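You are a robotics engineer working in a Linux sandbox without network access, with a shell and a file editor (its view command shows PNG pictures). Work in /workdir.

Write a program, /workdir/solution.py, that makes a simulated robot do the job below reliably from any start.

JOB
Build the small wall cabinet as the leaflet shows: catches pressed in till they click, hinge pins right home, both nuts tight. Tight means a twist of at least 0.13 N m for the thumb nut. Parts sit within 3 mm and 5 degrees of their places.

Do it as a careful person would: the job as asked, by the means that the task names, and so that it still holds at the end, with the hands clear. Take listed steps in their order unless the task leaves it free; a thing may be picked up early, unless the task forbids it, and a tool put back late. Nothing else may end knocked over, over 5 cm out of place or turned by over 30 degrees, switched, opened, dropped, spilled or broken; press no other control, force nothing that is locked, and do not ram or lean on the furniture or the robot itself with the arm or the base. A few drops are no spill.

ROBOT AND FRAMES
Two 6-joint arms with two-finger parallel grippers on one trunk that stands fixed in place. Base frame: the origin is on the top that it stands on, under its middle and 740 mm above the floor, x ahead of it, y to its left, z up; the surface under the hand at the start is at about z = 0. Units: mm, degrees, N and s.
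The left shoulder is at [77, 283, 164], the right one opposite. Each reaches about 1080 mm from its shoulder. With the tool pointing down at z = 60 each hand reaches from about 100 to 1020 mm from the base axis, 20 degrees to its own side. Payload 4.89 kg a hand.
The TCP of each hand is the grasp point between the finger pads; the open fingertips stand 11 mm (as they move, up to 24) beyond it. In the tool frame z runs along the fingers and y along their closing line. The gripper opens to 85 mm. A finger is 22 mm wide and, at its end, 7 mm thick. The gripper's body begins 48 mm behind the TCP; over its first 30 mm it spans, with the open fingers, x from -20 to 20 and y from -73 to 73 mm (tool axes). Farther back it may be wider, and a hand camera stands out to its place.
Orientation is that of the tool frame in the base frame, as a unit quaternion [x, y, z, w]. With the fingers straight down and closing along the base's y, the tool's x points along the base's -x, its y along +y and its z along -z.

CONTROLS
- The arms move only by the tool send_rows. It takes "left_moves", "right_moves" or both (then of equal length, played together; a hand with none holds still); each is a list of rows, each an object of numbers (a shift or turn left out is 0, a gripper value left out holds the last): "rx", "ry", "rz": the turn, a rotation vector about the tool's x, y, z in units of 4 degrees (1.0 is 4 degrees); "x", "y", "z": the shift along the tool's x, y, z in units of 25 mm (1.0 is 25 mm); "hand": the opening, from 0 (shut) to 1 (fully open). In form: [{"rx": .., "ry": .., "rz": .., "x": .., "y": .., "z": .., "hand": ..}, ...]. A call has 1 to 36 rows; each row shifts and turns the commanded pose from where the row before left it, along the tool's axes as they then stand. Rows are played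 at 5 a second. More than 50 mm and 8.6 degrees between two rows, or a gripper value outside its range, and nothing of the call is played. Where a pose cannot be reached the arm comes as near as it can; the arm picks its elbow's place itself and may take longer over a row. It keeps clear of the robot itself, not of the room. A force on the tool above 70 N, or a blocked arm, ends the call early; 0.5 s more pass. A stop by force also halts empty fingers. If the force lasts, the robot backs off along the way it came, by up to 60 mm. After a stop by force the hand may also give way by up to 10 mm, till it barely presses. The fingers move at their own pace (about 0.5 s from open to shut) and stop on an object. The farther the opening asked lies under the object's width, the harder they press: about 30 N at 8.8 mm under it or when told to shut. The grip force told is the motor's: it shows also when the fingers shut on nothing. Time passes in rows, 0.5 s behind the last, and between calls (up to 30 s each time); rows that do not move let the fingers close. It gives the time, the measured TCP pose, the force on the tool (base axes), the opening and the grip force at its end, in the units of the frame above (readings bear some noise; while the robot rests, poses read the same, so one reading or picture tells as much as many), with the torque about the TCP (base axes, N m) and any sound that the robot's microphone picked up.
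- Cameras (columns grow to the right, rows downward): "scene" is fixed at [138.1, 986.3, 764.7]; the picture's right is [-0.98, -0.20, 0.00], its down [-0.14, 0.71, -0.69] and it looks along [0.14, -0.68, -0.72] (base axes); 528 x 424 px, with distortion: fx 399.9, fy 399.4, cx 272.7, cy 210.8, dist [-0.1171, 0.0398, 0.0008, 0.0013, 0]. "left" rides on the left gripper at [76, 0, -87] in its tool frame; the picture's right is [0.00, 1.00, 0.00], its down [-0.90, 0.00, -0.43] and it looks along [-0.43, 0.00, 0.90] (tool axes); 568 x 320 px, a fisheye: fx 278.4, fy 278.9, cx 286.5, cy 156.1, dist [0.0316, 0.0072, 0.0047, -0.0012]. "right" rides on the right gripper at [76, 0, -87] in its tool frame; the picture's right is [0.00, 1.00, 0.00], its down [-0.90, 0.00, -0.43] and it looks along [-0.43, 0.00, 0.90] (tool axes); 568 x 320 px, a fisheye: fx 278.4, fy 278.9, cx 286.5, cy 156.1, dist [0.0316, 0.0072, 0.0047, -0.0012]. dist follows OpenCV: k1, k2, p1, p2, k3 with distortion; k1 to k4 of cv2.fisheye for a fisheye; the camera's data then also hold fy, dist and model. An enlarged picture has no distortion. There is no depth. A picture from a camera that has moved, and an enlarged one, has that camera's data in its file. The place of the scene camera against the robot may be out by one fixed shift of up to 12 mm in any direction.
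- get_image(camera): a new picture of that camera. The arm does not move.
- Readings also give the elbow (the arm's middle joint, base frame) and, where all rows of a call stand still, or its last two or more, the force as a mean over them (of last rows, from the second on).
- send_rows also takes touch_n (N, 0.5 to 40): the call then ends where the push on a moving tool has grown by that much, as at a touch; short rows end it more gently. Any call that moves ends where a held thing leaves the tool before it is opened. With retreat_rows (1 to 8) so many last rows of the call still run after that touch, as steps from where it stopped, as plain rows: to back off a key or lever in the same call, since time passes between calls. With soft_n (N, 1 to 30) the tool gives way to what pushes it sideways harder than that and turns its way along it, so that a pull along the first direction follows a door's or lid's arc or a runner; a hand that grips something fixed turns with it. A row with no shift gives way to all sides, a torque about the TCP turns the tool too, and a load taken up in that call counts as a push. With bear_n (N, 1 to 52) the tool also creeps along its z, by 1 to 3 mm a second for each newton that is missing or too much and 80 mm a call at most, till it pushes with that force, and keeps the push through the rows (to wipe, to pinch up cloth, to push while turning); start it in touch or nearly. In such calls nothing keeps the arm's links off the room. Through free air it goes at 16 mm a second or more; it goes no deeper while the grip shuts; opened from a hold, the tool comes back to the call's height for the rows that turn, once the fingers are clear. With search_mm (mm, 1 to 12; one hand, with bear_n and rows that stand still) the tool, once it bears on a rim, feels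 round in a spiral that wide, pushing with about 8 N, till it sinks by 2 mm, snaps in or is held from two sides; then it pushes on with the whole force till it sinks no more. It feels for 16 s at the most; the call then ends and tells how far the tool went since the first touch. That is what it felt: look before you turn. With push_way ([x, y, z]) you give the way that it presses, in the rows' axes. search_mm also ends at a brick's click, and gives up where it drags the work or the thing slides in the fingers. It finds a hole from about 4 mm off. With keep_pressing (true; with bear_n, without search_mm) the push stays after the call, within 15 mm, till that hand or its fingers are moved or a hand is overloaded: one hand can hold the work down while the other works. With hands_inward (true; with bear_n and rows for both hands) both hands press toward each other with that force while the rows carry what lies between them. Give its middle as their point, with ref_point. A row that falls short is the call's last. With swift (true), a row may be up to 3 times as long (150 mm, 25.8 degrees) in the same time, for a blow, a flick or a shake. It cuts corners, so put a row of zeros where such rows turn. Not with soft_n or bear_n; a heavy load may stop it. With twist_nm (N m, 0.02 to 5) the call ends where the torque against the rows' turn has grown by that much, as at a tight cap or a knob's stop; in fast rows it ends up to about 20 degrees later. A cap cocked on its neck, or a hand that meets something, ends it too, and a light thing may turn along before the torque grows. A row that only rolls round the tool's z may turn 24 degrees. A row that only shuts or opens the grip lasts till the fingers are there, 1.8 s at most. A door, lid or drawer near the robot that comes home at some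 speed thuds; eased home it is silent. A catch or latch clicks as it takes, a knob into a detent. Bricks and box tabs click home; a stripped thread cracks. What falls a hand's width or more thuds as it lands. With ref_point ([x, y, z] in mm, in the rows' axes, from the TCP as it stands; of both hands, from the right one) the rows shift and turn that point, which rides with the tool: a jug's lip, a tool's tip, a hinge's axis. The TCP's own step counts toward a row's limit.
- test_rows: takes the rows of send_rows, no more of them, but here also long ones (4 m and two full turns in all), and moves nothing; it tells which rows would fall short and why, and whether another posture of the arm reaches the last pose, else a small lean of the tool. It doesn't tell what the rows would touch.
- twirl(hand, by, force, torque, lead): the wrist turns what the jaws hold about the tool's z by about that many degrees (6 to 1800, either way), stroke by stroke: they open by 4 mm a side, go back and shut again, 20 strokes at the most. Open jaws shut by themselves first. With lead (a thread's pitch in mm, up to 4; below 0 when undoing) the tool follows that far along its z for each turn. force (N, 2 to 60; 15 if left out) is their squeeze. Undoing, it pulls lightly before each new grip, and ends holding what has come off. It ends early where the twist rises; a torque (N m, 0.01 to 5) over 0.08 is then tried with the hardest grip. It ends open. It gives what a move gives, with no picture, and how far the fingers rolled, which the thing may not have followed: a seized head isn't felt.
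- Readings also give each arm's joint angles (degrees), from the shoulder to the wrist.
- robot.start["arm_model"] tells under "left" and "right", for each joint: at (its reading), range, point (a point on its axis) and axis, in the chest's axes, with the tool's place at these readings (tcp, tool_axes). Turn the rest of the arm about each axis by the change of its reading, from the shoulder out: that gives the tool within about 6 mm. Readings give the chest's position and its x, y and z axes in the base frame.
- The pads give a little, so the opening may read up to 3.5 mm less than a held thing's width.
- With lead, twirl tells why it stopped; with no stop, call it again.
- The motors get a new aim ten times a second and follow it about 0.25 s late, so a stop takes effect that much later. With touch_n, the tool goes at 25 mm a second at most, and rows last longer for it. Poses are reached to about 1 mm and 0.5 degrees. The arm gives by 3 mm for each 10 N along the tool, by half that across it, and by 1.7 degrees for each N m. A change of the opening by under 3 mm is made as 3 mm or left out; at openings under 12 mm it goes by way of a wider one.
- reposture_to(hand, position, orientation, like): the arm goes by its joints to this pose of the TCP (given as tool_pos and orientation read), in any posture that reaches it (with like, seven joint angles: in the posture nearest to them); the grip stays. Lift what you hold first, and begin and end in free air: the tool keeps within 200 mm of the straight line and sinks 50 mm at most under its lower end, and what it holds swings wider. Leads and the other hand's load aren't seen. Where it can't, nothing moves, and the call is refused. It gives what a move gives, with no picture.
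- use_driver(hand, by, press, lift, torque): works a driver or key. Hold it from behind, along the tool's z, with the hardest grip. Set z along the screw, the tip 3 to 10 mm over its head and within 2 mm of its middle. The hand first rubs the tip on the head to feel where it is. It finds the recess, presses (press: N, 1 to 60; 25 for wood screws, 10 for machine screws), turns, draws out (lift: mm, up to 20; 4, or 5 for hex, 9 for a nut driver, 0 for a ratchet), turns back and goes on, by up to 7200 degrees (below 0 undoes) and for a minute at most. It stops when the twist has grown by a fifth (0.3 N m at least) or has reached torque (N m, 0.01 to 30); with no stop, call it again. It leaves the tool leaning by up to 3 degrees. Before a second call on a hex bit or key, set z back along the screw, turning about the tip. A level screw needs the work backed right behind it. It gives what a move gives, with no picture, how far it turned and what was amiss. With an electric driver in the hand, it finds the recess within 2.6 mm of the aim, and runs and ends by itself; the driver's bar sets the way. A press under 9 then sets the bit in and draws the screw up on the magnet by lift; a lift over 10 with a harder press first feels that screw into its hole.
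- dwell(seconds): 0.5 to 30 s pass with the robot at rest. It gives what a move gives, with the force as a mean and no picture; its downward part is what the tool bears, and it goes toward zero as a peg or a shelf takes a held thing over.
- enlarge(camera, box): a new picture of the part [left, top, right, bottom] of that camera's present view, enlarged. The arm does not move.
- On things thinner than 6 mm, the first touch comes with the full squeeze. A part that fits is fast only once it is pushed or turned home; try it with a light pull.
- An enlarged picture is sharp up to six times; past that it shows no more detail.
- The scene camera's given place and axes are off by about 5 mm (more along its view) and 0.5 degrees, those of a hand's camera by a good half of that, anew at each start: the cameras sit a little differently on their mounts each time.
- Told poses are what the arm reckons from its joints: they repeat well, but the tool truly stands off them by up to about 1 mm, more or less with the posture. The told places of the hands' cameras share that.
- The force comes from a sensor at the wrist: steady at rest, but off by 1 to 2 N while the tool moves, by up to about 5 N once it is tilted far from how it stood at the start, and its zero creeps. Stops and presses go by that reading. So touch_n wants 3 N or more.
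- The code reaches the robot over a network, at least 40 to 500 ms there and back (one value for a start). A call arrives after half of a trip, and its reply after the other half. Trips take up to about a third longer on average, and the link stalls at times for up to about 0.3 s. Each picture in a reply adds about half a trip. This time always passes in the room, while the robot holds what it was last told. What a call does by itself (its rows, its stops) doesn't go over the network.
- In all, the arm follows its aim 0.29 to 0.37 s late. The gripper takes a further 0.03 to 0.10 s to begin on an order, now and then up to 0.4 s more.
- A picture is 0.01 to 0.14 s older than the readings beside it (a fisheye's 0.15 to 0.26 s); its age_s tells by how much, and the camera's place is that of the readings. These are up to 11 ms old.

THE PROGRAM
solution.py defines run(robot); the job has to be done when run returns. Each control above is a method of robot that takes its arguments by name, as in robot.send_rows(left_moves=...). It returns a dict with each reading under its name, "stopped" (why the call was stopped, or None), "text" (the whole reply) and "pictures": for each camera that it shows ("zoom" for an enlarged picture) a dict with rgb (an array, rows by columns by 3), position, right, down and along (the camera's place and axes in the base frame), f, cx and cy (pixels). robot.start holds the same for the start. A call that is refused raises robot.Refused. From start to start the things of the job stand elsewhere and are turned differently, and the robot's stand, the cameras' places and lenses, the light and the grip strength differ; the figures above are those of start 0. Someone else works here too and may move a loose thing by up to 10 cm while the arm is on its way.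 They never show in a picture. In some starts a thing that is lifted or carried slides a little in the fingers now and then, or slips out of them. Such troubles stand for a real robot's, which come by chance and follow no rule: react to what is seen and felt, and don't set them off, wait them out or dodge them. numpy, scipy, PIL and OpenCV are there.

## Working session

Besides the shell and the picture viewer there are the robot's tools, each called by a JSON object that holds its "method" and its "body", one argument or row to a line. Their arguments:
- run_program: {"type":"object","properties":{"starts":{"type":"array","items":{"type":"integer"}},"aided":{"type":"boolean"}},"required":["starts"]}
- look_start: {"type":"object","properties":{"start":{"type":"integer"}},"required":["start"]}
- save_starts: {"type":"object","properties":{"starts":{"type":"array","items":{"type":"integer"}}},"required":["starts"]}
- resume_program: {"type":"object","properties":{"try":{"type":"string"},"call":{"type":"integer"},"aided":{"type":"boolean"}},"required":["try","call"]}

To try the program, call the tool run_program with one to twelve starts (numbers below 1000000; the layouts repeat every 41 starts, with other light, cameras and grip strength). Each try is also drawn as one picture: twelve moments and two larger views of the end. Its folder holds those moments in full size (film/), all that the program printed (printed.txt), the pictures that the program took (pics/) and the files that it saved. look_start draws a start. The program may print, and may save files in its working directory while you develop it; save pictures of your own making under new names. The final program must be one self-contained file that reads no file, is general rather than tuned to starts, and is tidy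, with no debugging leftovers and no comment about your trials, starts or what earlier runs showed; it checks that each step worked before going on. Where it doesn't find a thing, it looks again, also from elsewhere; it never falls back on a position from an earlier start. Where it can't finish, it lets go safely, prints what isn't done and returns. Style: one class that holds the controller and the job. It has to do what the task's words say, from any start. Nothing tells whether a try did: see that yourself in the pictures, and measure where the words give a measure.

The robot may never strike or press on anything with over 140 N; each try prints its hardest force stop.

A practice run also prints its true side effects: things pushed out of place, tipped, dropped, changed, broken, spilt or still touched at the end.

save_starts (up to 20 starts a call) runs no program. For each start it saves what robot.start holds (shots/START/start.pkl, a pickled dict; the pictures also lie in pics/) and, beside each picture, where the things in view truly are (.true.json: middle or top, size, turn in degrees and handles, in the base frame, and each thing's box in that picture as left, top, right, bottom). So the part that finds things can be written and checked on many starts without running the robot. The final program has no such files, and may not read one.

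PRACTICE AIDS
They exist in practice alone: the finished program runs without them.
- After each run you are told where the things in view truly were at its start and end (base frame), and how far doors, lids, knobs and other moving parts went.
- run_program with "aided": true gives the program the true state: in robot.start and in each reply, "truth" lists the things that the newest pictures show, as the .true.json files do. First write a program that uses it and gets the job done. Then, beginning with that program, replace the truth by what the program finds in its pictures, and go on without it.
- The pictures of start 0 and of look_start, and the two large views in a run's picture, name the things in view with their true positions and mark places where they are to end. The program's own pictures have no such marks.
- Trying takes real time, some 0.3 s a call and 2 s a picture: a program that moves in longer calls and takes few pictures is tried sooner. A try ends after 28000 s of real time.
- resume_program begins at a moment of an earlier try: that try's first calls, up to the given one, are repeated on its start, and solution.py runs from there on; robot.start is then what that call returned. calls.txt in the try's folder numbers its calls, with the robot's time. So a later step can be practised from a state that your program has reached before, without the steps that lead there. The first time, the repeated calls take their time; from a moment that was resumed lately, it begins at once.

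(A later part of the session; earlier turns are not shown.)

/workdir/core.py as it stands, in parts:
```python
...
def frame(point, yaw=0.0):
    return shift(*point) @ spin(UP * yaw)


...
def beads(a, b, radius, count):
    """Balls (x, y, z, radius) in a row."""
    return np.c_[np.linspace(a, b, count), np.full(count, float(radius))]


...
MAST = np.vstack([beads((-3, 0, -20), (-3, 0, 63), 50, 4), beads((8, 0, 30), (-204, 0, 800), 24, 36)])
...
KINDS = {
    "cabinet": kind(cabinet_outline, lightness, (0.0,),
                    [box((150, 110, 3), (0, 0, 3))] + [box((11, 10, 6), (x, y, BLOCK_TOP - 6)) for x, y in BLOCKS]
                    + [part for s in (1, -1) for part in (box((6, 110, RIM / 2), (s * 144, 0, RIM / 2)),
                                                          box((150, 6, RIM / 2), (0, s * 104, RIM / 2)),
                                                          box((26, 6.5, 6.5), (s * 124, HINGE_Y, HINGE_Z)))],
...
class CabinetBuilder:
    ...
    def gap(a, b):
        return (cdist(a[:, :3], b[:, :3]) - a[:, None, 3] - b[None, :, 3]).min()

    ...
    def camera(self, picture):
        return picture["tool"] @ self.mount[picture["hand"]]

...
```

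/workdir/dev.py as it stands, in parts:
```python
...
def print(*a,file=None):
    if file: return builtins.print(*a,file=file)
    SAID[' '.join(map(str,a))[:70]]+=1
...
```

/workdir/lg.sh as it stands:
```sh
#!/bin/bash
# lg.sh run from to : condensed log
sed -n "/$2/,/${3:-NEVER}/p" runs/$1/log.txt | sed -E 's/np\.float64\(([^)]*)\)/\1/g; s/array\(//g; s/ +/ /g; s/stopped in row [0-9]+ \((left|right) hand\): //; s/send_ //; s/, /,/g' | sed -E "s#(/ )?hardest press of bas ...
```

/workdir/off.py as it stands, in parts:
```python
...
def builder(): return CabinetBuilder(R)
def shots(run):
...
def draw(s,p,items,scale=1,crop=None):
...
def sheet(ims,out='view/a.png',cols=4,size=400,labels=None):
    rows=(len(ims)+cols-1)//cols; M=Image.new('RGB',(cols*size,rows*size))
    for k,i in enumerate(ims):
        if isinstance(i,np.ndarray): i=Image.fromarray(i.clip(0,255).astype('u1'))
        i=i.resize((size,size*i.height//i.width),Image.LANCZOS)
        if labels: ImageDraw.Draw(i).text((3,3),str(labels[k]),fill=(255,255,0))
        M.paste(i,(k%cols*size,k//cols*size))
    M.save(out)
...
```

```bash
cd /workdir && cat show.py | head -30; python3 - <<'E'
from off import *
ims=[];labs=[]
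s=builder()
P={p['call']:p for p in shots('runs/035_start357')}
for c in (114,117,153,135,247):
    p=P[c]; s.mount[p['hand']]=p['mount']
    ims.append(draw(s,p,[(frame((81,-9,7),-44),KINDS['lying catch'].outline,(255,0,255))],1,None) if 0 else p['rgb'].astype(np.uint8)); labs.append(str(c))
sheet(ims,'view/a.png',cols=5,size=260,labels=labs)
E
```

```text
from off import *
# show.py cols size run:calls ...
ims=[];labs=[]
for a in sys.argv[3:]:
    run,_,c=a.partition(':'); raw=run.endswith('!'); run=glob.glob('runs/'+run.rstrip('!'))[0]
    for p in pick(run,[int(x) for x in c.split(',') if x]): ims.append(p['rgb'] if raw else overlay(p)); labs.append('%s #%d %s'%(run[5:],p['call'],p['tag']))
sheet(ims,cols=int(sys.argv[1]),size=int(sys.argv[2]),labels=labs)
```

View /workdir/view/a.png

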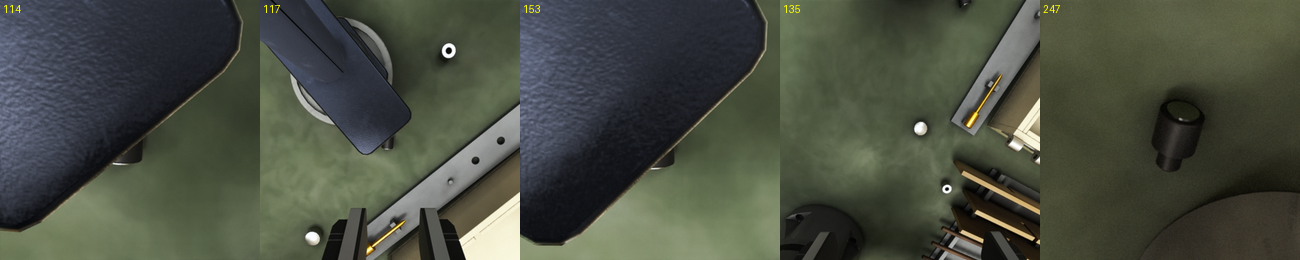

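```bash
cd /workdir && python3 - <<'E'
from off import *
s=builder()
P={p['call']:p for p in shots('runs/035_start357')}
for c in (114,117,153,247):
    p=P[c]; s.mount[p['hand']]=p['mount']; e=s.camera(p)[:3,3]
    print(c,e.round(),round(s.gap(beads(e,(81,-9,7),4,30),MAST),1))
E
W=200 ./lg.sh 035_start356 "== nut 1" "== clearing the left" | grep -v " test " | cut -c1-180 | head -36; grep " test " runs/035_start356/log.txt | sed -E 's/#[0-9]+//; s/row [0-9, ]+//g; s/short by [0-9.]+ mm and [0-9.]+//; s/turned by.*//' | sort | uniq -c | sort -rn | head -5 | cut -c1-200
```

```text
114 [ 57.  14. 227.] 23.5
117 [ 57.  14. 337.] 26.0
153 [ 55.  14. 227.] 23.1
247 [184. -69. 192.] 30.5
== nut 1 at call 551,1156 s,cpu 200
#553 pick nut right 880 lean 0 at [-0. 0. 19.]
#554 nut examine []
#557 nut examine [(94.3,1.0,[102.6,56. ,8.5]),0.0,0.0)]
#557 SETBACK nut 1 the nut was not where it had been seen
#562 pick nut left 874 lean 0 at [-0. 0. 19.]
#563 nut examine [(1.5,0.75,[101.2,55.6,8.6]),0.0,0.0)]
#568 grip 19.7 [ 0.1 -0.2 1. ] [-0.05 0.23 0.56]
#573 cabinet 0.7 0.83 [423.62 191.05 0.74] -93.58
#574 held nut 1.0 [-0. 0.1 0.2] [0. 0.]
 #578 1211s l touch_n=3.5 [516.5,233.4,157.7] F [1.3,-0.7,0.1] T [0.03,0.0,0.08] w 19.7 | touch; 
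#578 short 5.02 [ 0.11 0.05 -5.02]
#580 pull 4.5 [ 0.6 -0.08 -4.62]
 #582 1282s twirl l by=1200 force=15 torque=0.17 lead=1.0 [517.4,233.0,151.7] F [0.4,0.0,0.5] T [-0.03,0.06,0.02] w 30.8 | fingers rolled: 880.0 / strokes: 6
 #583 1343s twirl l by=1200 force=15 torque=0.17 lead=1.0 [517.0,232.9,148.8] F [-0.5,1.1,0.6] T [-0.2,-0.08,0.03] w 30.8 | fingers rolled: 900.0 / strokes: 6
 #584 1384s twirl l by=1200 force=15 torque=0.17 lead=1.0 [517.3,233.1,148.8] F [-0.2,0.5,1.2] T [-0.1,-0.01,0.04] w 30.0 | fingers rolled: 200.0 / strokes: 5 / stopped: the twist 
#584 end True [-0.11 0.87 3.88]
== nut 2 at call 587,1388 s,cpu 206
#596 pick nut right 731 lean 36 at [ 8. 0. 18.]
#597 nut examine [(4.2,0.83,[157.5,385.4,8.5]),0.0,0.0)]
#602 grip 20.0 [-1.3 -1.3 1. ] [-0.19 -0.14 -0.85]
 #603 1429s r [166.1,382.9,35.0] F [-1.4,-1.3,-0.4] T [0.13,-0.16,-0.16] w 20.0 | right hand out of reach,approached as far as the arm can: row 3 (row 3: the arm would meet the rob
 #604 1430s r [171.1,381.7,42.0] F [-2.2,-1.6,-0.5] T [0.18,-0.23,-0.19] w 20.0 | right hand out of reach,approached as far as the arm can: row 1 (row 1: the arm would meet the rob
#652 SETBACK nut 2 no way to put the nut down
#748 SETBACK nut 2 no way to put the nut down
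#844 SETBACK nut 2 no way to put the nut down
#940 SETBACK nut 2 no way to put the nut down
#1036 SETBACK nut 2 no way to put the nut down
#1132 SETBACK nut 2 no way to put the nut down
#1228 SETBACK nut 2 no way to put the nut down
#1324 SETBACK nut 2 no way to put the nut down
#1420 SETBACK nut 2 no way to put the nut down
#1516 SETBACK nut 2 no way to put the nut down
== clearing the left hand at call 1517,1627 s,cpu 354
    942    test right hand would fall short: (: the arm would meet the robot's body;  degrees; another posture of the arm reaches the last pose)
     18    test right hand would fall short: (: the arm would meet the robot's body;  degree
      4    test right hand would fall short: (: the arm would meet the robot's body;  degrees; no clear posture reaches the last pose from here)
      3    test left hand would fall short: (: the arm would meet the other arm;  degrees; another posture of the arm reaches the last pose)
      1    test left hand would fall short: (: the arm would meet the other arm;  degrees; another posture of the arm reaches the last pose
```

```bash
cd /workdir && grep -h " stock " runs/035_start354/log.txt | sed -E 's/np\.float64\(([^)]*)\)/\1/g; s/.*\(.strip/(strip/' | cut -c1-300 | head -2; W=200 ./lg.sh 035_start354 "== nut 1" "== clearing the left" | grep -v " test \|stock\|touch_n" | cut -c1-150 | head -75
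```

```text
(strip', 216.0, 72.0, 90), ('spacer', 200.0, -155.0, 0), ('spacer', 155.0, 324.0, 0), ('nut', 155.0, -95.0, 0), ('nut', 112.0, 88.0, 0), ('standing catch', 213.0, 54.0, 0), ('lying catch', 124.0, 39.0, 140)]
(strip', 216.0, 72.0, 90), ('nut', 462.0, 527.0, 0)]
== nut 1 at call 602,1303 s,cpu 230
#604 pick nut right 880 lean 0 at [-0. 0. 19.]
#605 nut examine [(2.3,0.75,[110.6,90.6,8.6]),0.0,0.0)]
#610 grip 0.0 [0.4 0.3 0.4] [-0.02 0.15 0.18]
#613 nut examine []
#616 nut examine []
#616 SETBACK nut 1 the nut was not where it had been seen
#634 dropped? nut 0.86 [62. 13. 9.] 0 nut 0.86 [62. 13. 9.] 0 nut 0.86 [62. 13. 8.] 0 nut 0.85 [62. 13. 9.] 0 nut 0.85 [62. 13. 9.] 0 lying nut 0.76 [
#638 pick nut right 778 lean 24 at [ 3. 0. 19.]
#639 nut examine freely -0.02 [63.1 12.6 8.5] 0 0.0
#639 SETBACK nut 1 the nut was not where it had been seen
#656 dropped? lying nut 0.75 [64. 15. 8.] 85 lying nut 0.75 [63. 14. 8.] -93 lying nut 0.74 [62. 14. 4.] 119 nut 0.70 [62. 13. 9.] 0 nut 0.70 [62. 13.
#668 pick lying nut left 737 lean 24 at [-0. -3. 18.]
#669 lying nut examine freely 0.11 [64.2 15.1 9.7] 90 0.9
#669 SETBACK nut 1 the lying nut was not where it had been seen
#686 dropped? nut 0.71 [62. 13. 9.] 0 nut 0.71 [62. 13. 9.] 0 nut 0.71 [62. 13. 9.] 0 lying nut 0.58 [63. 14. 10.] 95 lying nut 0.55 [64. 13. 8.] -87 
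#688 pick nut right 745 lean 24 at [ 3. 0. 19.]
#689 nut examine freely 0.07 [61.7 12.8 8.5] 0 0.4
#689 SETBACK nut 1 the nut was not where it had been seen
#704 dropped? nut 0.56 [62. 13. 9.] 0 nut 0.56 [62. 13. 9.] 0 nut 0.56 [62. 13. 9.] 0 lying nut 0.55 [63. 13. 8.] -84 lying nut 0.53 [64. 14. 8.] 94 l
#706 pick nut right 746 lean 24 at [ 3. 0. 19.]
#707 nut examine freely -0.0 [61.3 13.7 8.5] 0 0.1
#707 SETBACK nut 1 the nut was not where it had been seen
#722 dropped? lying nut 0.55 [62. 15. 11.] 94 lying nut 0.52 [64. 13. 8.] -85 lying nut 0.51 [64. 13. 8.] -85 nut 0.41 [62. 13. 9.] 0 nut 0.41 [62. 13
#724 pick lying nut right 708 lean 36 at [-0. -9. 17.]
#725 lying nut examine freely 0.36 [64.9 14.3 9.7] 91 1.4
#725 SETBACK nut 1 the lying nut was not where it had been seen
#740 dropped? nut 0.41 [62. 13. 8.] 0 nut 0.41 [62. 13. 8.] 0 nut 0.41 [62. 13. 8.] 0 lying nut 0.39 [64. 14. 8.] 95 nut 0.38 [333. 5. 11.] 0 lying nu
#761 dropped? lying nut 0.46 [64. 13. 8.] -85 lying nut 0.46 [64. 14. 8.] 94 lying nut 0.44 [65. 12. 5.] -85 lying nut 0.44 [64. 13. 6.] -82 lying nut
#765 pick nut right 880 lean 0 at [-0. 0. 19.]
#766 nut examine [(2.5,0.78,[153.4,-92.3,8.6]),0.0,0.0)]
#772 grip 19.6 [0.9 0.9 0.4] [-0.45 -0.11 0.01]
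#777 cabinet 0.73 0.86 [398.84 74.18 0.42] -98.06
#778 held nut 1.0 [-0. 0.2 0.3] [0. 0.]
#782 short 5.6 [-0.24 -0.33 -5.59]
#784 pull 3.3 [ 0.82 0.03 -4.4 ]
 #786 1801s twirl r by=1200 force=15 torque=0.17 lead=1.0 [494.3,110.5,152.8] F [-0.4,1.2,0.3] T [-0.18,-0.06,-0.02] w 31.2 | fingers rolled: 960.0 / 
 #787 1861s twirl r by=1200 force=15 torque=0.17 lead=1.0 [495.7,111.5,150.7] F [-0.3,1.0,-0.5] T [-0.14,-0.04,-0.02] w 31.2 | fingers rolled: 900.0 /
 #788 1884s twirl r by=1200 force=15 torque=0.17 lead=1.0 [495.9,110.0,150.7] F [-0.2,1.3,0.4] T [-0.19,-0.02,-0.02] w 31.2 | fingers rolled: 109.0 / 
#788 end True [-0.63 -1.08 2.21]
== nut 2 at call 791,1889 s,cpu 401
#806 dropped? lying nut 0.42 [62. 14. 10.] 96 nut 0.42 [62. 13. 9.] 0 nut 0.42 [62. 13. 9.] 0 nut 0.42 [62. 13. 9.] 0 lying nut 0.38 [64. 13. 8.] -85 
#827 dropped? lying nut 0.47 [64. 13. 8.] -84 lying nut 0.47 [64. 13. 8.] -84 lying nut 0.46 [64. 13. 8.] -85 lying nut 0.46 [61. 14. 7.] 130 lying nu
#877 dropped?
#879 pick nut left 881 lean 0 at [-0. 0. 19.]
#880 nut examine []
#883 nut examine []
#883 SETBACK nut 2 the nut was not where it had been seen
#898 dropped? lying nut 0.46 [306. 485. 19.] 108
#913 dropped? lying nut 0.57 [458. 539. 18.] 21 lying nut 0.53 [308. 485. 21.] 108
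#917 pick lying nut left 878 lean 0 at [-0. 0. 15.]
#918 lying nut examine freely 0.4 [457.7 539.5 19.7] 17 0.9
#918 SETBACK nut 2 the lying nut was not where it had been seen
#933 dropped? lying nut 0.43 [306. 485. 19.] 108
#948 dropped? lying nut 0.51 [308. 486. 20.] 108
#997 dropped? nut 0.60 [505. 131. 106.] 0 nut 0.59 [505. 131. 106.] 0 nut 0.50 [77. 2. 41.] 0 lying nut 0.50 [63. 14. 6.] 95 lying nut 0.50 [63. 13. 6
#999 pick nut left 762 lean 36 at [ 8. 0. 18.]
#1000 nut examine freely 0.06 [504.3 132.5 105.9] 0 3.0
#1000 SETBACK nut 2 the nut was not where it had been seen
#1015 dropped? lying nut 0.45 [307. 484. 19.] -70
#1030 dropped? lying nut 0.53 [308. 484. 21.] -71 lying nut 0.44 [457. 539. 19.] -159
#1080 dropped? lying nut 0.50 [62. 14. 5.] 94 lying nut 0.49 [62. 14. 5.] 93 lying nut 0.48 [63. 13. 6.] -86 nut 0.44 [62. 13. 9.] 0 nut 0.44 [62. 13.
#1080 SETBACK nut 2 no nut was found
#1095 dropped? lying nut 0.45 [307. 484. 19.] -71 lying nut 0.42 [458. 539. 19.] 20
#1110 dropped? lying nut 0.53 [307. 484. 20.] -71 lying nut 0.45 [458. 539. 18.] 19
#1161 dropped? lying nut 0.54 [511. 128. 102.] 92 lying nut 0.54 [511. 128. 102.] 93 lying nut 0.48 [63. 13. 5.] -85 lying nut 0.46 [459. 534. 19.] -1
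#1161 SETBACK nut 2 no nut was found
#1176 dropped? lying nut 0.46 [306. 485. 19.] 109
#1191 dropped? lying nut 0.52 [308. 485. 20.] 108 lying nut 0.27 [231. 264. 7.] -87
#1240 dropped? lying nut 0.50 [62. 14. 6.] 95 lying nut 0.50 [62. 13. 6.] -84 lying nut 0.50 [62. 14. 6.] 95 nut 0.48 [76. 2. 41.] 0 nut 0.46 [505. 13
#1240 SETBACK nut 2 no nut was found
#1255 dropped? lying nut 0.45 [306. 485. 19.] 108
#1270 dropped? lying nut 0.57 [306. 486. 19.] -159 lying nut 0.50 [308. 486. 19.] 108 lying nut 0.02 [242. 265. 28.] -86
#1272 pick lying nut left 860 lean 12 at [ 2. -0. 17.]
#1273 lying nut examine freely 0.43 [306.3 485. 19.7] -162 0.3
```

```bash
cd /workdir && ls src && wc -l src/* && cat src/10_head.py src/20_motion.py
```

```text
10_head.py
15_shapes.py
20_motion.py
30_vision.py
35_fit.py
40_find.py
45_drop.py
50_handle.py
60_job.py
70_run.py
90_main.py
   109 src/10_head.py
   432 src/15_shapes.py
   307 src/20_motion.py
    33 src/30_vision.py
   160 src/35_fit.py
   281 src/40_find.py
   131 src/45_drop.py
   424 src/50_handle.py
   296 src/60_job.py
    31 src/70_run.py
     4 src/90_main.py
  2208 total
"""Builds the small wall cabinet with two arms and their hand cameras.

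Lengths are in mm, angles in degrees. Poses are 4 x 4 matrices in the base frame.
"""
from contextlib import contextmanager, suppress
from functools import lru_cache
from itertools import islice, product
from types import SimpleNamespace

import cv2
import numpy as np
from scipy.ndimage import gaussian_filter1d
from scipy.spatial.distance import cdist
from scipy.spatial.transform import Rotation

HANDS = ("left", "right")
SIDE = {"left": 1, "right": -1}
OTHER = {"left": "right", "right": "left"}
UP = np.array([0.0, 0.0, 1.0])

# The cabinet in its own frame: x along its length, hinges towards -y, z from the table.
RIM, FLOOR = 85.0, 6.0
GROOVES = (-46.0, 46.0)
NOTCHES = (-108.0, -13.0, 79.0)
NOTCH_FLOOR = 70.0
BLOCKS = ((113.0, 88.0), (-75.0, 88.0))
BLOCK_TOP = 70.5
HINGE_Y, HINGE_Z = -117.0, 85.5
# The door in its own frame: the cabinet's axes, z from its underside.
DOOR_THICK, STUD_TOP = 12.0, 48.0
STUDS = ((-48.0, 90.0), (48.0, 90.0))


def shift(x=0.0, y=0.0, z=0.0):
    T = np.eye(4)
    T[:3, 3] = x, y, z
    return T


def spin(vector):
    """The turn by a rotation vector in degrees."""
    T = np.eye(4)
    T[:3, :3] = Rotation.from_rotvec(vector, degrees=True).as_matrix()
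    return T


def frame(point, yaw=0.0):
    return shift(*point) @ spin(UP * yaw)


def inv(T):
    out = np.eye(4)
    out[:3, :3] = T[:3, :3].T
    out[:3, 3] = -T[:3, :3].T @ T[:3, 3]
    return out


def at(T, points):
    return np.asarray(points, float) @ T[:3, :3].T + T[:3, 3]


def yaw_of(T):
    return np.degrees(np.arctan2(T[1, 0], T[0, 0]))


def turn_between(A, B):
    """The rotation vector from A to B, in A's axes."""
    return Rotation.from_matrix(A[:3, :3].T @ B[:3, :3]).as_rotvec(degrees=True)


def wrap(angle):
    return (angle + 180.0) % 360.0 - 180.0


def norm(v):
    return np.linalg.norm(v, axis=-1)


def unit(v):
    return v / np.maximum(norm(v), 1e-9)[..., None]


def beads(a, b, radius, count):
    """Balls (x, y, z, radius) in a row."""
    return np.c_[np.linspace(a, b, count), np.full(count, float(radius))]


def balls_at(T, balls):
    return np.c_[at(T, balls[:, :3]), balls[:, 3]]


def fingertip(width):
    """How far the fingertips stand beyond the TCP at an opening."""
    return np.sqrt(57.06 ** 2 - (width / 2 - 5.0) ** 2) - 32.85


DOWN = spin((0, 180, 0))
LIE = spin((0, 90, 0))
MOUNT = shift(76, 0, -87) @ spin((0, -25.5, 0)) @ spin((0, 0, 90))
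MAST = np.vstack([beads((-3, 0, -20), (-3, 0, 63), 50, 4), beads((8, 0, 30), (-204, 0, 800), 24, 36)])
SLACK = 11.0
PARKING = (75.0, 120.0, 160.0)
SLOWLY = {"step": 20, "turn": 3, "rest": 5}
# Where the hands look from: first round, and for what is still missing then.
VIEWS = ((("left", (450, 600, 400), 0), ("left", (430, 230, 400), 0), ("left", (330, 520, 380), -80),
          ("left", (260, 170, 380), -100), ("right", (400, -170, 400), 0), ("right", (400, -560, 380), 0),
          ("right", (300, -380, 380), 60), ("right", (240, -20, 380), 100)),
         (("right", (170, 30, 260), 100), ("right", (200, 290, 260), 80), ("right", (290, -560, 260), 100),
          ("left", (200, -290, 260), -80), ("left", (290, 560, 260), -100), ("left", (420, 800, 400), 0)))

class CabinetBuilder:
    """The controller of both arms, and the job."""

    def __init__(self, robot):
        self.robot = robot
        self.state = robot.start
        self.mount = {hand: MOUNT for hand in HANDS}
        self.held = {hand: None for hand in HANDS}
        self.things = []
        self.cabinet = None
        self.bare_places = np.zeros((0, 3))
        self.clutter = np.array([[0.0, 0.0, -1000.0, 0.0]])
        self.mistaken = []
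        self.hindered = []
        self.lost = {}
        self.slots = {}
        self.surveys = 0
        self.calibrated = set()
        arms = np.vstack([self.arm_balls(hand, self.pose(hand)) for hand in HANDS])
        self.wall = max((arms[:, 0] + arms[:, 3]).max() + 14, 700)
        pictures, model = robot.start["pictures"], robot.start["arm_model"]
        self.lens = {hand: pictures[hand] for hand in HANDS}
        told = [np.array(model[hand]["tool_axes"]).T @ MOUNT[:3, :3] for hand in HANDS]
        seen = [self.camera_axes(pictures[hand]) for hand in HANDS]
        self.axes_fix = Rotation.from_matrix([a @ b.T for a, b in zip(told, seen)]).mean().as_matrix()

    # ------------------------------------------------------------------ readings

    def call(self, name, **arguments):
        reply = getattr(self.robot, name)(**arguments)
        if "clock" in reply:
            self.state = reply
        return reply

    def pose(self, hand):
        T = shift(*self.state[hand + "_tool_pos"])
        T[:3, :3] = Rotation.from_quat(self.state[hand + "_orientation"]).as_matrix()
        return T

    def width(self, hand):
        return self.state[hand + "_gripper_width"]

    def force(self, hand):
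        return np.array(self.state[hand + "_contact_force"])

    def torque(self, hand):
        return np.array(self.state[hand + "_ft_torque"])

    # ------------------------------------------------------------------ reach and clearance

    @staticmethod
    def joints(hand, T):
        """The joint angles and the links (as balls) of an arm with its tool at T; None out of reach."""
        mirror = np.array([1.0, SIDE[hand], 1.0])
        tool_x, tool_z = T[:3, 0] * mirror, T[:3, 2] * mirror
        base = np.array([60.0, 420.0, 164.0])
        wrist3 = T[:3, 3] * mirror - 241.8 * tool_z
        out = wrist3 - base
        radius = np.hypot(out[0], out[1])
        if radius < 140:
            return None
        heading = np.arctan2(out[1], out[0]) + np.arcsin(134 / radius)
        ahead = np.array([np.cos(heading), np.sin(heading), 0.0])
        inward = np.array([ahead[1], -ahead[0], 0.0])
        in_plane = np.hypot(tool_z @ ahead, tool_z[2])
        axis = (tool_z @ ahead * UP - tool_z[2] * ahead) / max(in_plane, 1e-6)
        wrist2 = wrist3 - 100 * axis
        far, high = (wrist2 - base) @ ahead, wrist2[2] - base[2]
        cosine = (far ** 2 + high ** 2 - 425 ** 2 - 392 ** 2) / (2 * 425 * 392)
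        if abs(cosine) > 1:
            return None
        bend = np.arccos(cosine)
        lean = np.arctan2(far, high) - np.arctan2(392 * np.sin(bend), 425 + 392 * cosine)
        q = np.degrees([-heading, lean, bend, lean + bend - np.arctan2(axis @ ahead, axis[2]) + np.pi / 2,
                        np.arctan2(in_plane, tool_z @ inward),
                        np.arctan2(tool_x @ np.cross(tool_z, axis), -tool_x @ axis)])
        q[3] = (q[3] + 76) % 360 - 76
        if (q < (-168, -93, 8, -63, 12, -173)).any() or (q > (168, 110, 161, 270, 168, 173)).any():
            return None
        elbow = base + 425 * (np.sin(lean) * ahead + np.cos(lean) * UP)
        wrist1 = wrist2 - 127 * inward
        inner = np.vstack([beads(base - 140 * UP, base, 62, 5), beads(base + 35 * inward, base + 138 * inward, 60, 4),
                           beads(base + 138 * inward + (elbow - base) * 0.15, elbow + 138 * inward, 50, 10)])
        middle = np.vstack([beads(elbow + 138 * inward, elbow, 60, 3), beads(elbow, wrist1, 42, 9)])
        outer = np.vstack([beads(wrist1, wrist2, 42, 4), beads(wrist2, wrist3, 42, 3),
                           beads(wrist3 - 15 * tool_z, wrist3 + 100 * tool_z, 40, 4)])
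        for balls in (inner, middle, outer):
            balls[:, :3] *= mirror
        return q, inner, middle, outer

    @staticmethod
    @lru_cache(64)
    def gripper_balls(width):
        """The gripper and its camera in the tool frame."""
        tip, half = fingertip(width), width / 2
        balls = [[0, 0, -72, 26], [0, 0, -100, 37], [0, 0, -128, 38], [55, 0, -120, 20],
                 [81, 10, -98, 19], [81, -10, -98, 19]]
        for s in (1, -1):
            balls += [[x, s * (half + 3.3), tip - z, 3.4] for x in (-7.6, 0, 7.6) for z in (3.4, 10, 17)]
            balls += [[x, s * (half + 6), tip - 25, 7.5] for x in (-4, 4)]
            balls += [[x, s * (half + 12), tip - 40, 11] for x in (-4, 4)]
            balls += [[0, s * (half + 19), tip - 54, 14], [0, s * (0.5 * half + 36), -47, 14],
                      [0, s * (0.25 * half + 48), -65, 14], [0, s * 34, -75, 20]]
        return np.array(balls, float)

    def hand_balls(self, hand, T, width=None):
        """The gripper at T with what it holds."""
        balls, thing = self.gripper_balls(self.width(hand) if width is None else width), self.held[hand]
        if thing is not None:
            balls = np.vstack([balls, balls_at(thing.in_hand, filling(thing.name))])
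        return balls_at(T, balls)

    def links(self, hand, T, margin):
        """The forearm and the wrist as balls, with a margin round them."""
        arm = self.joints(hand, T)
        return np.zeros((0, 4)) if arm is None else np.vstack(arm[2:]) + (0, 0, 0, margin)

    def arm_balls(self, hand, T, width=None):
        return np.vstack([self.links(hand, T, 10), self.hand_balls(hand, T, width)])

    @staticmethod
    def gap(a, b):
        return (cdist(a[:, :3], b[:, :3]) - a[:, None, 3] - b[None, :, 3]).min()

    def envelope(self, hand, T, width=None):
        """The room that the robot keeps free round an arm: up to the elbow, the forearm, and from the wrist on."""
        arm = self.joints(hand, T)
        if arm is None:
            return None
        q, inner, middle, outer = arm
        inner[:, 3] += np.repeat((14, 34, 14, 7, 33), (1, 1, 3, 4, 10))
        middle[3:, 3] = outer[:4, 3] = 57
        half = (self.width(hand) if width is None else width) / 2
        sides = [(0, s * y, z, radius) for s in (1, -1) for y, z, radius in (
            (half + 7, 7, 16), (half + 9, -10, 16), (half + 12, -26, 16), (half / 4 + 45, -68, 24), (30, -80, 24))]
        gripper = np.vstack([sides, beads((0, 0, -93), (0, 0, -126), 53, 3)])
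        return q, inner, middle, np.vstack([outer, balls_at(T, gripper), self.hand_balls(hand, T, width)])

    def robot_gap(self, hand, T, width=None, other=None):
        """The least distance of the hand at T from the robot itself, the other hand being at `other`."""
        arm = self.envelope(hand, T, width)
        if arm is None:
            return -np.inf
        q, inner, middle, outer = arm
        moving = np.vstack([outer, middle, inner[-8:]])
        least = min(self.gap(outer, inner), 4 * (159 - q[2]), self.gap(moving, MAST))
        rest = self.envelope(OTHER[hand], self.pose(OTHER[hand]) if other is None else other)
        if rest is not None:
            least = min(least, self.gap(moving, rest[1]), self.gap(moving, np.vstack(rest[2:])) - 15)
        return least

    def distances(self, balls, ignore=()):
        """How far each ball is from the wall and the known things."""
        boxes = [(thing.pose @ centre, half) for thing in self.things for centre, half in KINDS[thing.name].boxes
                 if not any(thing is other for other in (*ignore, *self.held.values()))]
        least = self.wall - balls[:, 0]
        if boxes:
            centres, halves = (np.array(column) for column in zip(*boxes))
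            outside = np.abs((balls[:, :3] - centres[:, None, :3, 3]) @ centres[:, :3, :3]) - halves[:, None]
            least = np.minimum(least, (norm(np.maximum(outside, 0)) + np.minimum(outside.max(2), 0)).min(0))
        return least - balls[:, 3]

    def clearance(self, balls, ignore=()):
        return self.distances(balls, ignore).min()

    def room_gap(self, hand, T, width=None):
        """The least distance of the arm with its hand at T from the table and the known things."""
        balls = self.arm_balls(hand, T, width)
        return min(self.clearance(balls), (balls[:, 2] - balls[:, 3]).min())

    # ------------------------------------------------------------------ motion

    @staticmethod
    def rows_along(poses, step=48.0, turn=8.4):
        rows = []
        for A, B in zip(poses, poses[1:]):
            way, rotation = B[:3, 3] - A[:3, 3], turn_between(A, B)
            count = int(max(norm(way) / step, norm(rotation) / turn)) + 1
            for i in range(count):
                axes = (A @ spin(rotation * i / count))[:3, :3]
                values = np.r_[axes.T @ way / 25, rotation / 4] / count
                rows.append(dict(zip(("x", "y", "z", "rx", "ry", "rz"), values.tolist())))
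        return rows

    def send(self, hand, rows, **options):
        """Plays rows, and gives the last reply."""
        for first in range(0, len(rows), 36):
            reply = self.call("send_rows", **{hand + "_moves": rows[first:first + 36]}, **options)
            self.check_load(hand)
            if reply["stopped"] or "out of reach" in reply["text"]:
                break
        return reply

    def move(self, hand, *poses, step=48.0, turn=8.4, rest=0, opening=None, **options):
        """Goes through the poses in straight lines and stands still for `rest` rows."""
        rows = self.rows_along([self.pose(hand), *poses], step, turn) + [{} for _ in range(rest)]
        if opening is not None:
            rows[0]["hand"] = opening / 85
        return self.send(hand, rows, **options)

    def slide(self, hand, way, **options):
        """Shifts the tool by a vector in the base frame."""
        return self.move(hand, shift(*way) @ self.pose(hand), **options)

    def grip(self, hand, opening):
        return self.send(hand, [{"hand": opening / 85}])

    @staticmethod
    def arcs(hand, A, B):
        """The ways from A to B round the arm's base, for each way of turning the wrist."""
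        base = np.array([60.0, 420.0 * SIDE[hand]])

        def coordinates(T):
            out = T[:2, 3] - base
            axis = np.cross(-UP, T[:3, 2])
            tilt = unit(axis) * np.degrees(np.arctan2(norm(axis), -T[2, 2]))
            return np.r_[np.arctan2(out[1], out[0]), norm(out), T[2, 3], yaw_of(spin(-tilt) @ T @ DOWN), tilt]

        a, b = coordinates(A), coordinates(B)
        short = wrap(b[3] - a[3])
        for roll in (short, short - np.copysign(360, short)):
            change = b - a
            change[3] = roll
            length = np.hypot(change[0] * max(a[1], b[1]), norm(change[1:3]))
            count = int(max(length / 46, np.hypot(roll, norm(change[4:])) / 8.2)) + 1
            steps = [a + change * i / count for i in range(1, count + 1)]
            yield [shift(*base + c[1] * np.array([np.cos(c[0]), np.sin(c[0])]), c[2]) @ spin(c[4:])
                   @ spin(UP * c[3]) @ DOWN for c in steps]

    def way_is_clear(self, hand, poses, width, margin):
        last = self.joints(hand, self.pose(hand))
        for T in poses:
            arm = self.joints(hand, T)
            if arm is None or (last is not None and np.abs(arm[0] - last[0]).max() > 90):
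                return False
            last = arm
        return all(self.robot_gap(hand, T, width) > margin and self.room_gap(hand, T, width) > 12 for T in poses)

    def raised(self, hand, T, height, width):
        """A pose, lifted towards a height as far as the arm reaches with ease and keeps clear of the robot."""
        for z in np.arange(height, T[2, 3], -25):
            lifted = shift(z=z - T[2, 3]) @ T
            arm = self.joints(hand, lifted)
            if arm is not None and arm[0][2] > 18 and self.robot_gap(hand, lifted, width) > 0:
                return lifted
        return T

    def ways(self, hand, goal, width):
        """Ways to the goal that are clear of what is known: up, round the base and down. Low ones first."""
        start = self.pose(hand)
        base = np.array([60.0, 420.0 * SIDE[hand]])
        for margin, rise in product((14.0, -4.0), (0, 40, 90, 160, 240)):
            height = max(start[2, 3], goal[2, 3]) + rise
            A, B = (self.raised(hand, T, height, width) for T in (start, goal))
            easy = [shift(*unit(out) * (np.clip(norm(out), 430, 700) - norm(out)), height - T[2, 3]) @ T
                    for T, out in ((A, A[:2, 3] - base), (B, B[:2, 3] - base))]
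            swing = np.diff([np.degrees(np.arctan2(*(T[:2, 3] - base)[::-1])) for T in (A, B)])[0]
            swung = frame((*base, 0), swing) @ shift(*-base)
            for stops in ([A, B], [A, *easy, B], [A, swung @ A, B], [A, inv(swung) @ B, B]):
                legs = [list(self.arcs(hand, P, Q)) for P, Q in zip(stops, stops[1:])]
                for choice in (0, 1):
                    across = [T for i, leg in enumerate(legs) for T in leg[choice if i == len(legs) // 2 else 0]]
                    if self.way_is_clear(hand, across, width, margin):
                        yield [A] * (A[2, 3] > start[2, 3] + 1).item() + across + [goal] * (B[2, 3] > goal[2, 3] + 1).item()

    def travel(self, hand, goal, then=(), opening=None, rest=3, step=48.0, turn=8.4):
        """Takes the hand through free air to a pose from which it can go on to `then`. Gives what hinders, if anything."""
        width = self.width(hand) if opening is None else max(opening, self.width(hand))
        verdict = "the other arm or a thing"
        for way in islice(self.ways(hand, goal, width), 4):
            stops = [way[i] for i in np.unique(np.linspace(0, len(way) - 2, 27).astype(int))]
            outline = self.rows_along([self.pose(hand), *stops, goal, *then], 2000, 170)
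            verdict = self.call("test_rows", **{hand + "_moves": outline})["text"]
            if "every row is in reach" in verdict:
                if self.move(hand, *way, step=step, turn=turn, rest=rest, opening=opening)["stopped"]:
                    raise RuntimeError("the hand met something on its way")
                return None if norm(self.pose(hand)[:3, 3] - goal[:3, 3]) < 12 else self.state["text"]
        return verdict

    def parked(self, hand, heading=75.0):
        """A pose out of the other hand's way, the arm pointing `heading` degrees to its own side."""
        side = SIDE[hand]
        return frame((60, 420 * side, 340), heading * side) @ shift(450, -134 * side, 0) @ DOWN

    def park(self, hand, heading=75.0, **options):
        goal = self.parked(hand, heading)
        return norm(self.pose(hand)[:3, 3] - goal[:3, 3]) < 20 or not self.travel(hand, goal, **{"rest": 0, **options})

    def parkings(self, hand, poses):
        """The headings at which the other arm had best park while the hand is at these poses."""
        rooms = {}
        for heading in PARKING:
            place = self.parked(OTHER[hand], heading)
            there = norm((place - self.pose(OTHER[hand]))[:3, 3]) < 20
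            rooms[heading] = min(*(self.robot_gap(hand, T, other=place) for T in poses), 40) + there
        return [heading for heading in sorted(PARKING, key=lambda heading: -rooms[heading])[:2] if rooms[heading] > -15]

    def go(self, hand, goal, then=(), **options):
        """Travels to a pose, the other arm making room first. False if it cannot be done."""
        for heading in self.parkings(hand, (goal, *then)):
            if not self.park(OTHER[hand], heading) and self.robot_gap(hand, goal) < 35 and self.park(hand, **options):
                self.park(OTHER[hand], heading)
            hindrance = self.travel(hand, goal, then, **options)
            if hindrance is None or "other arm" not in hindrance:
                return hindrance is None
        return False
```

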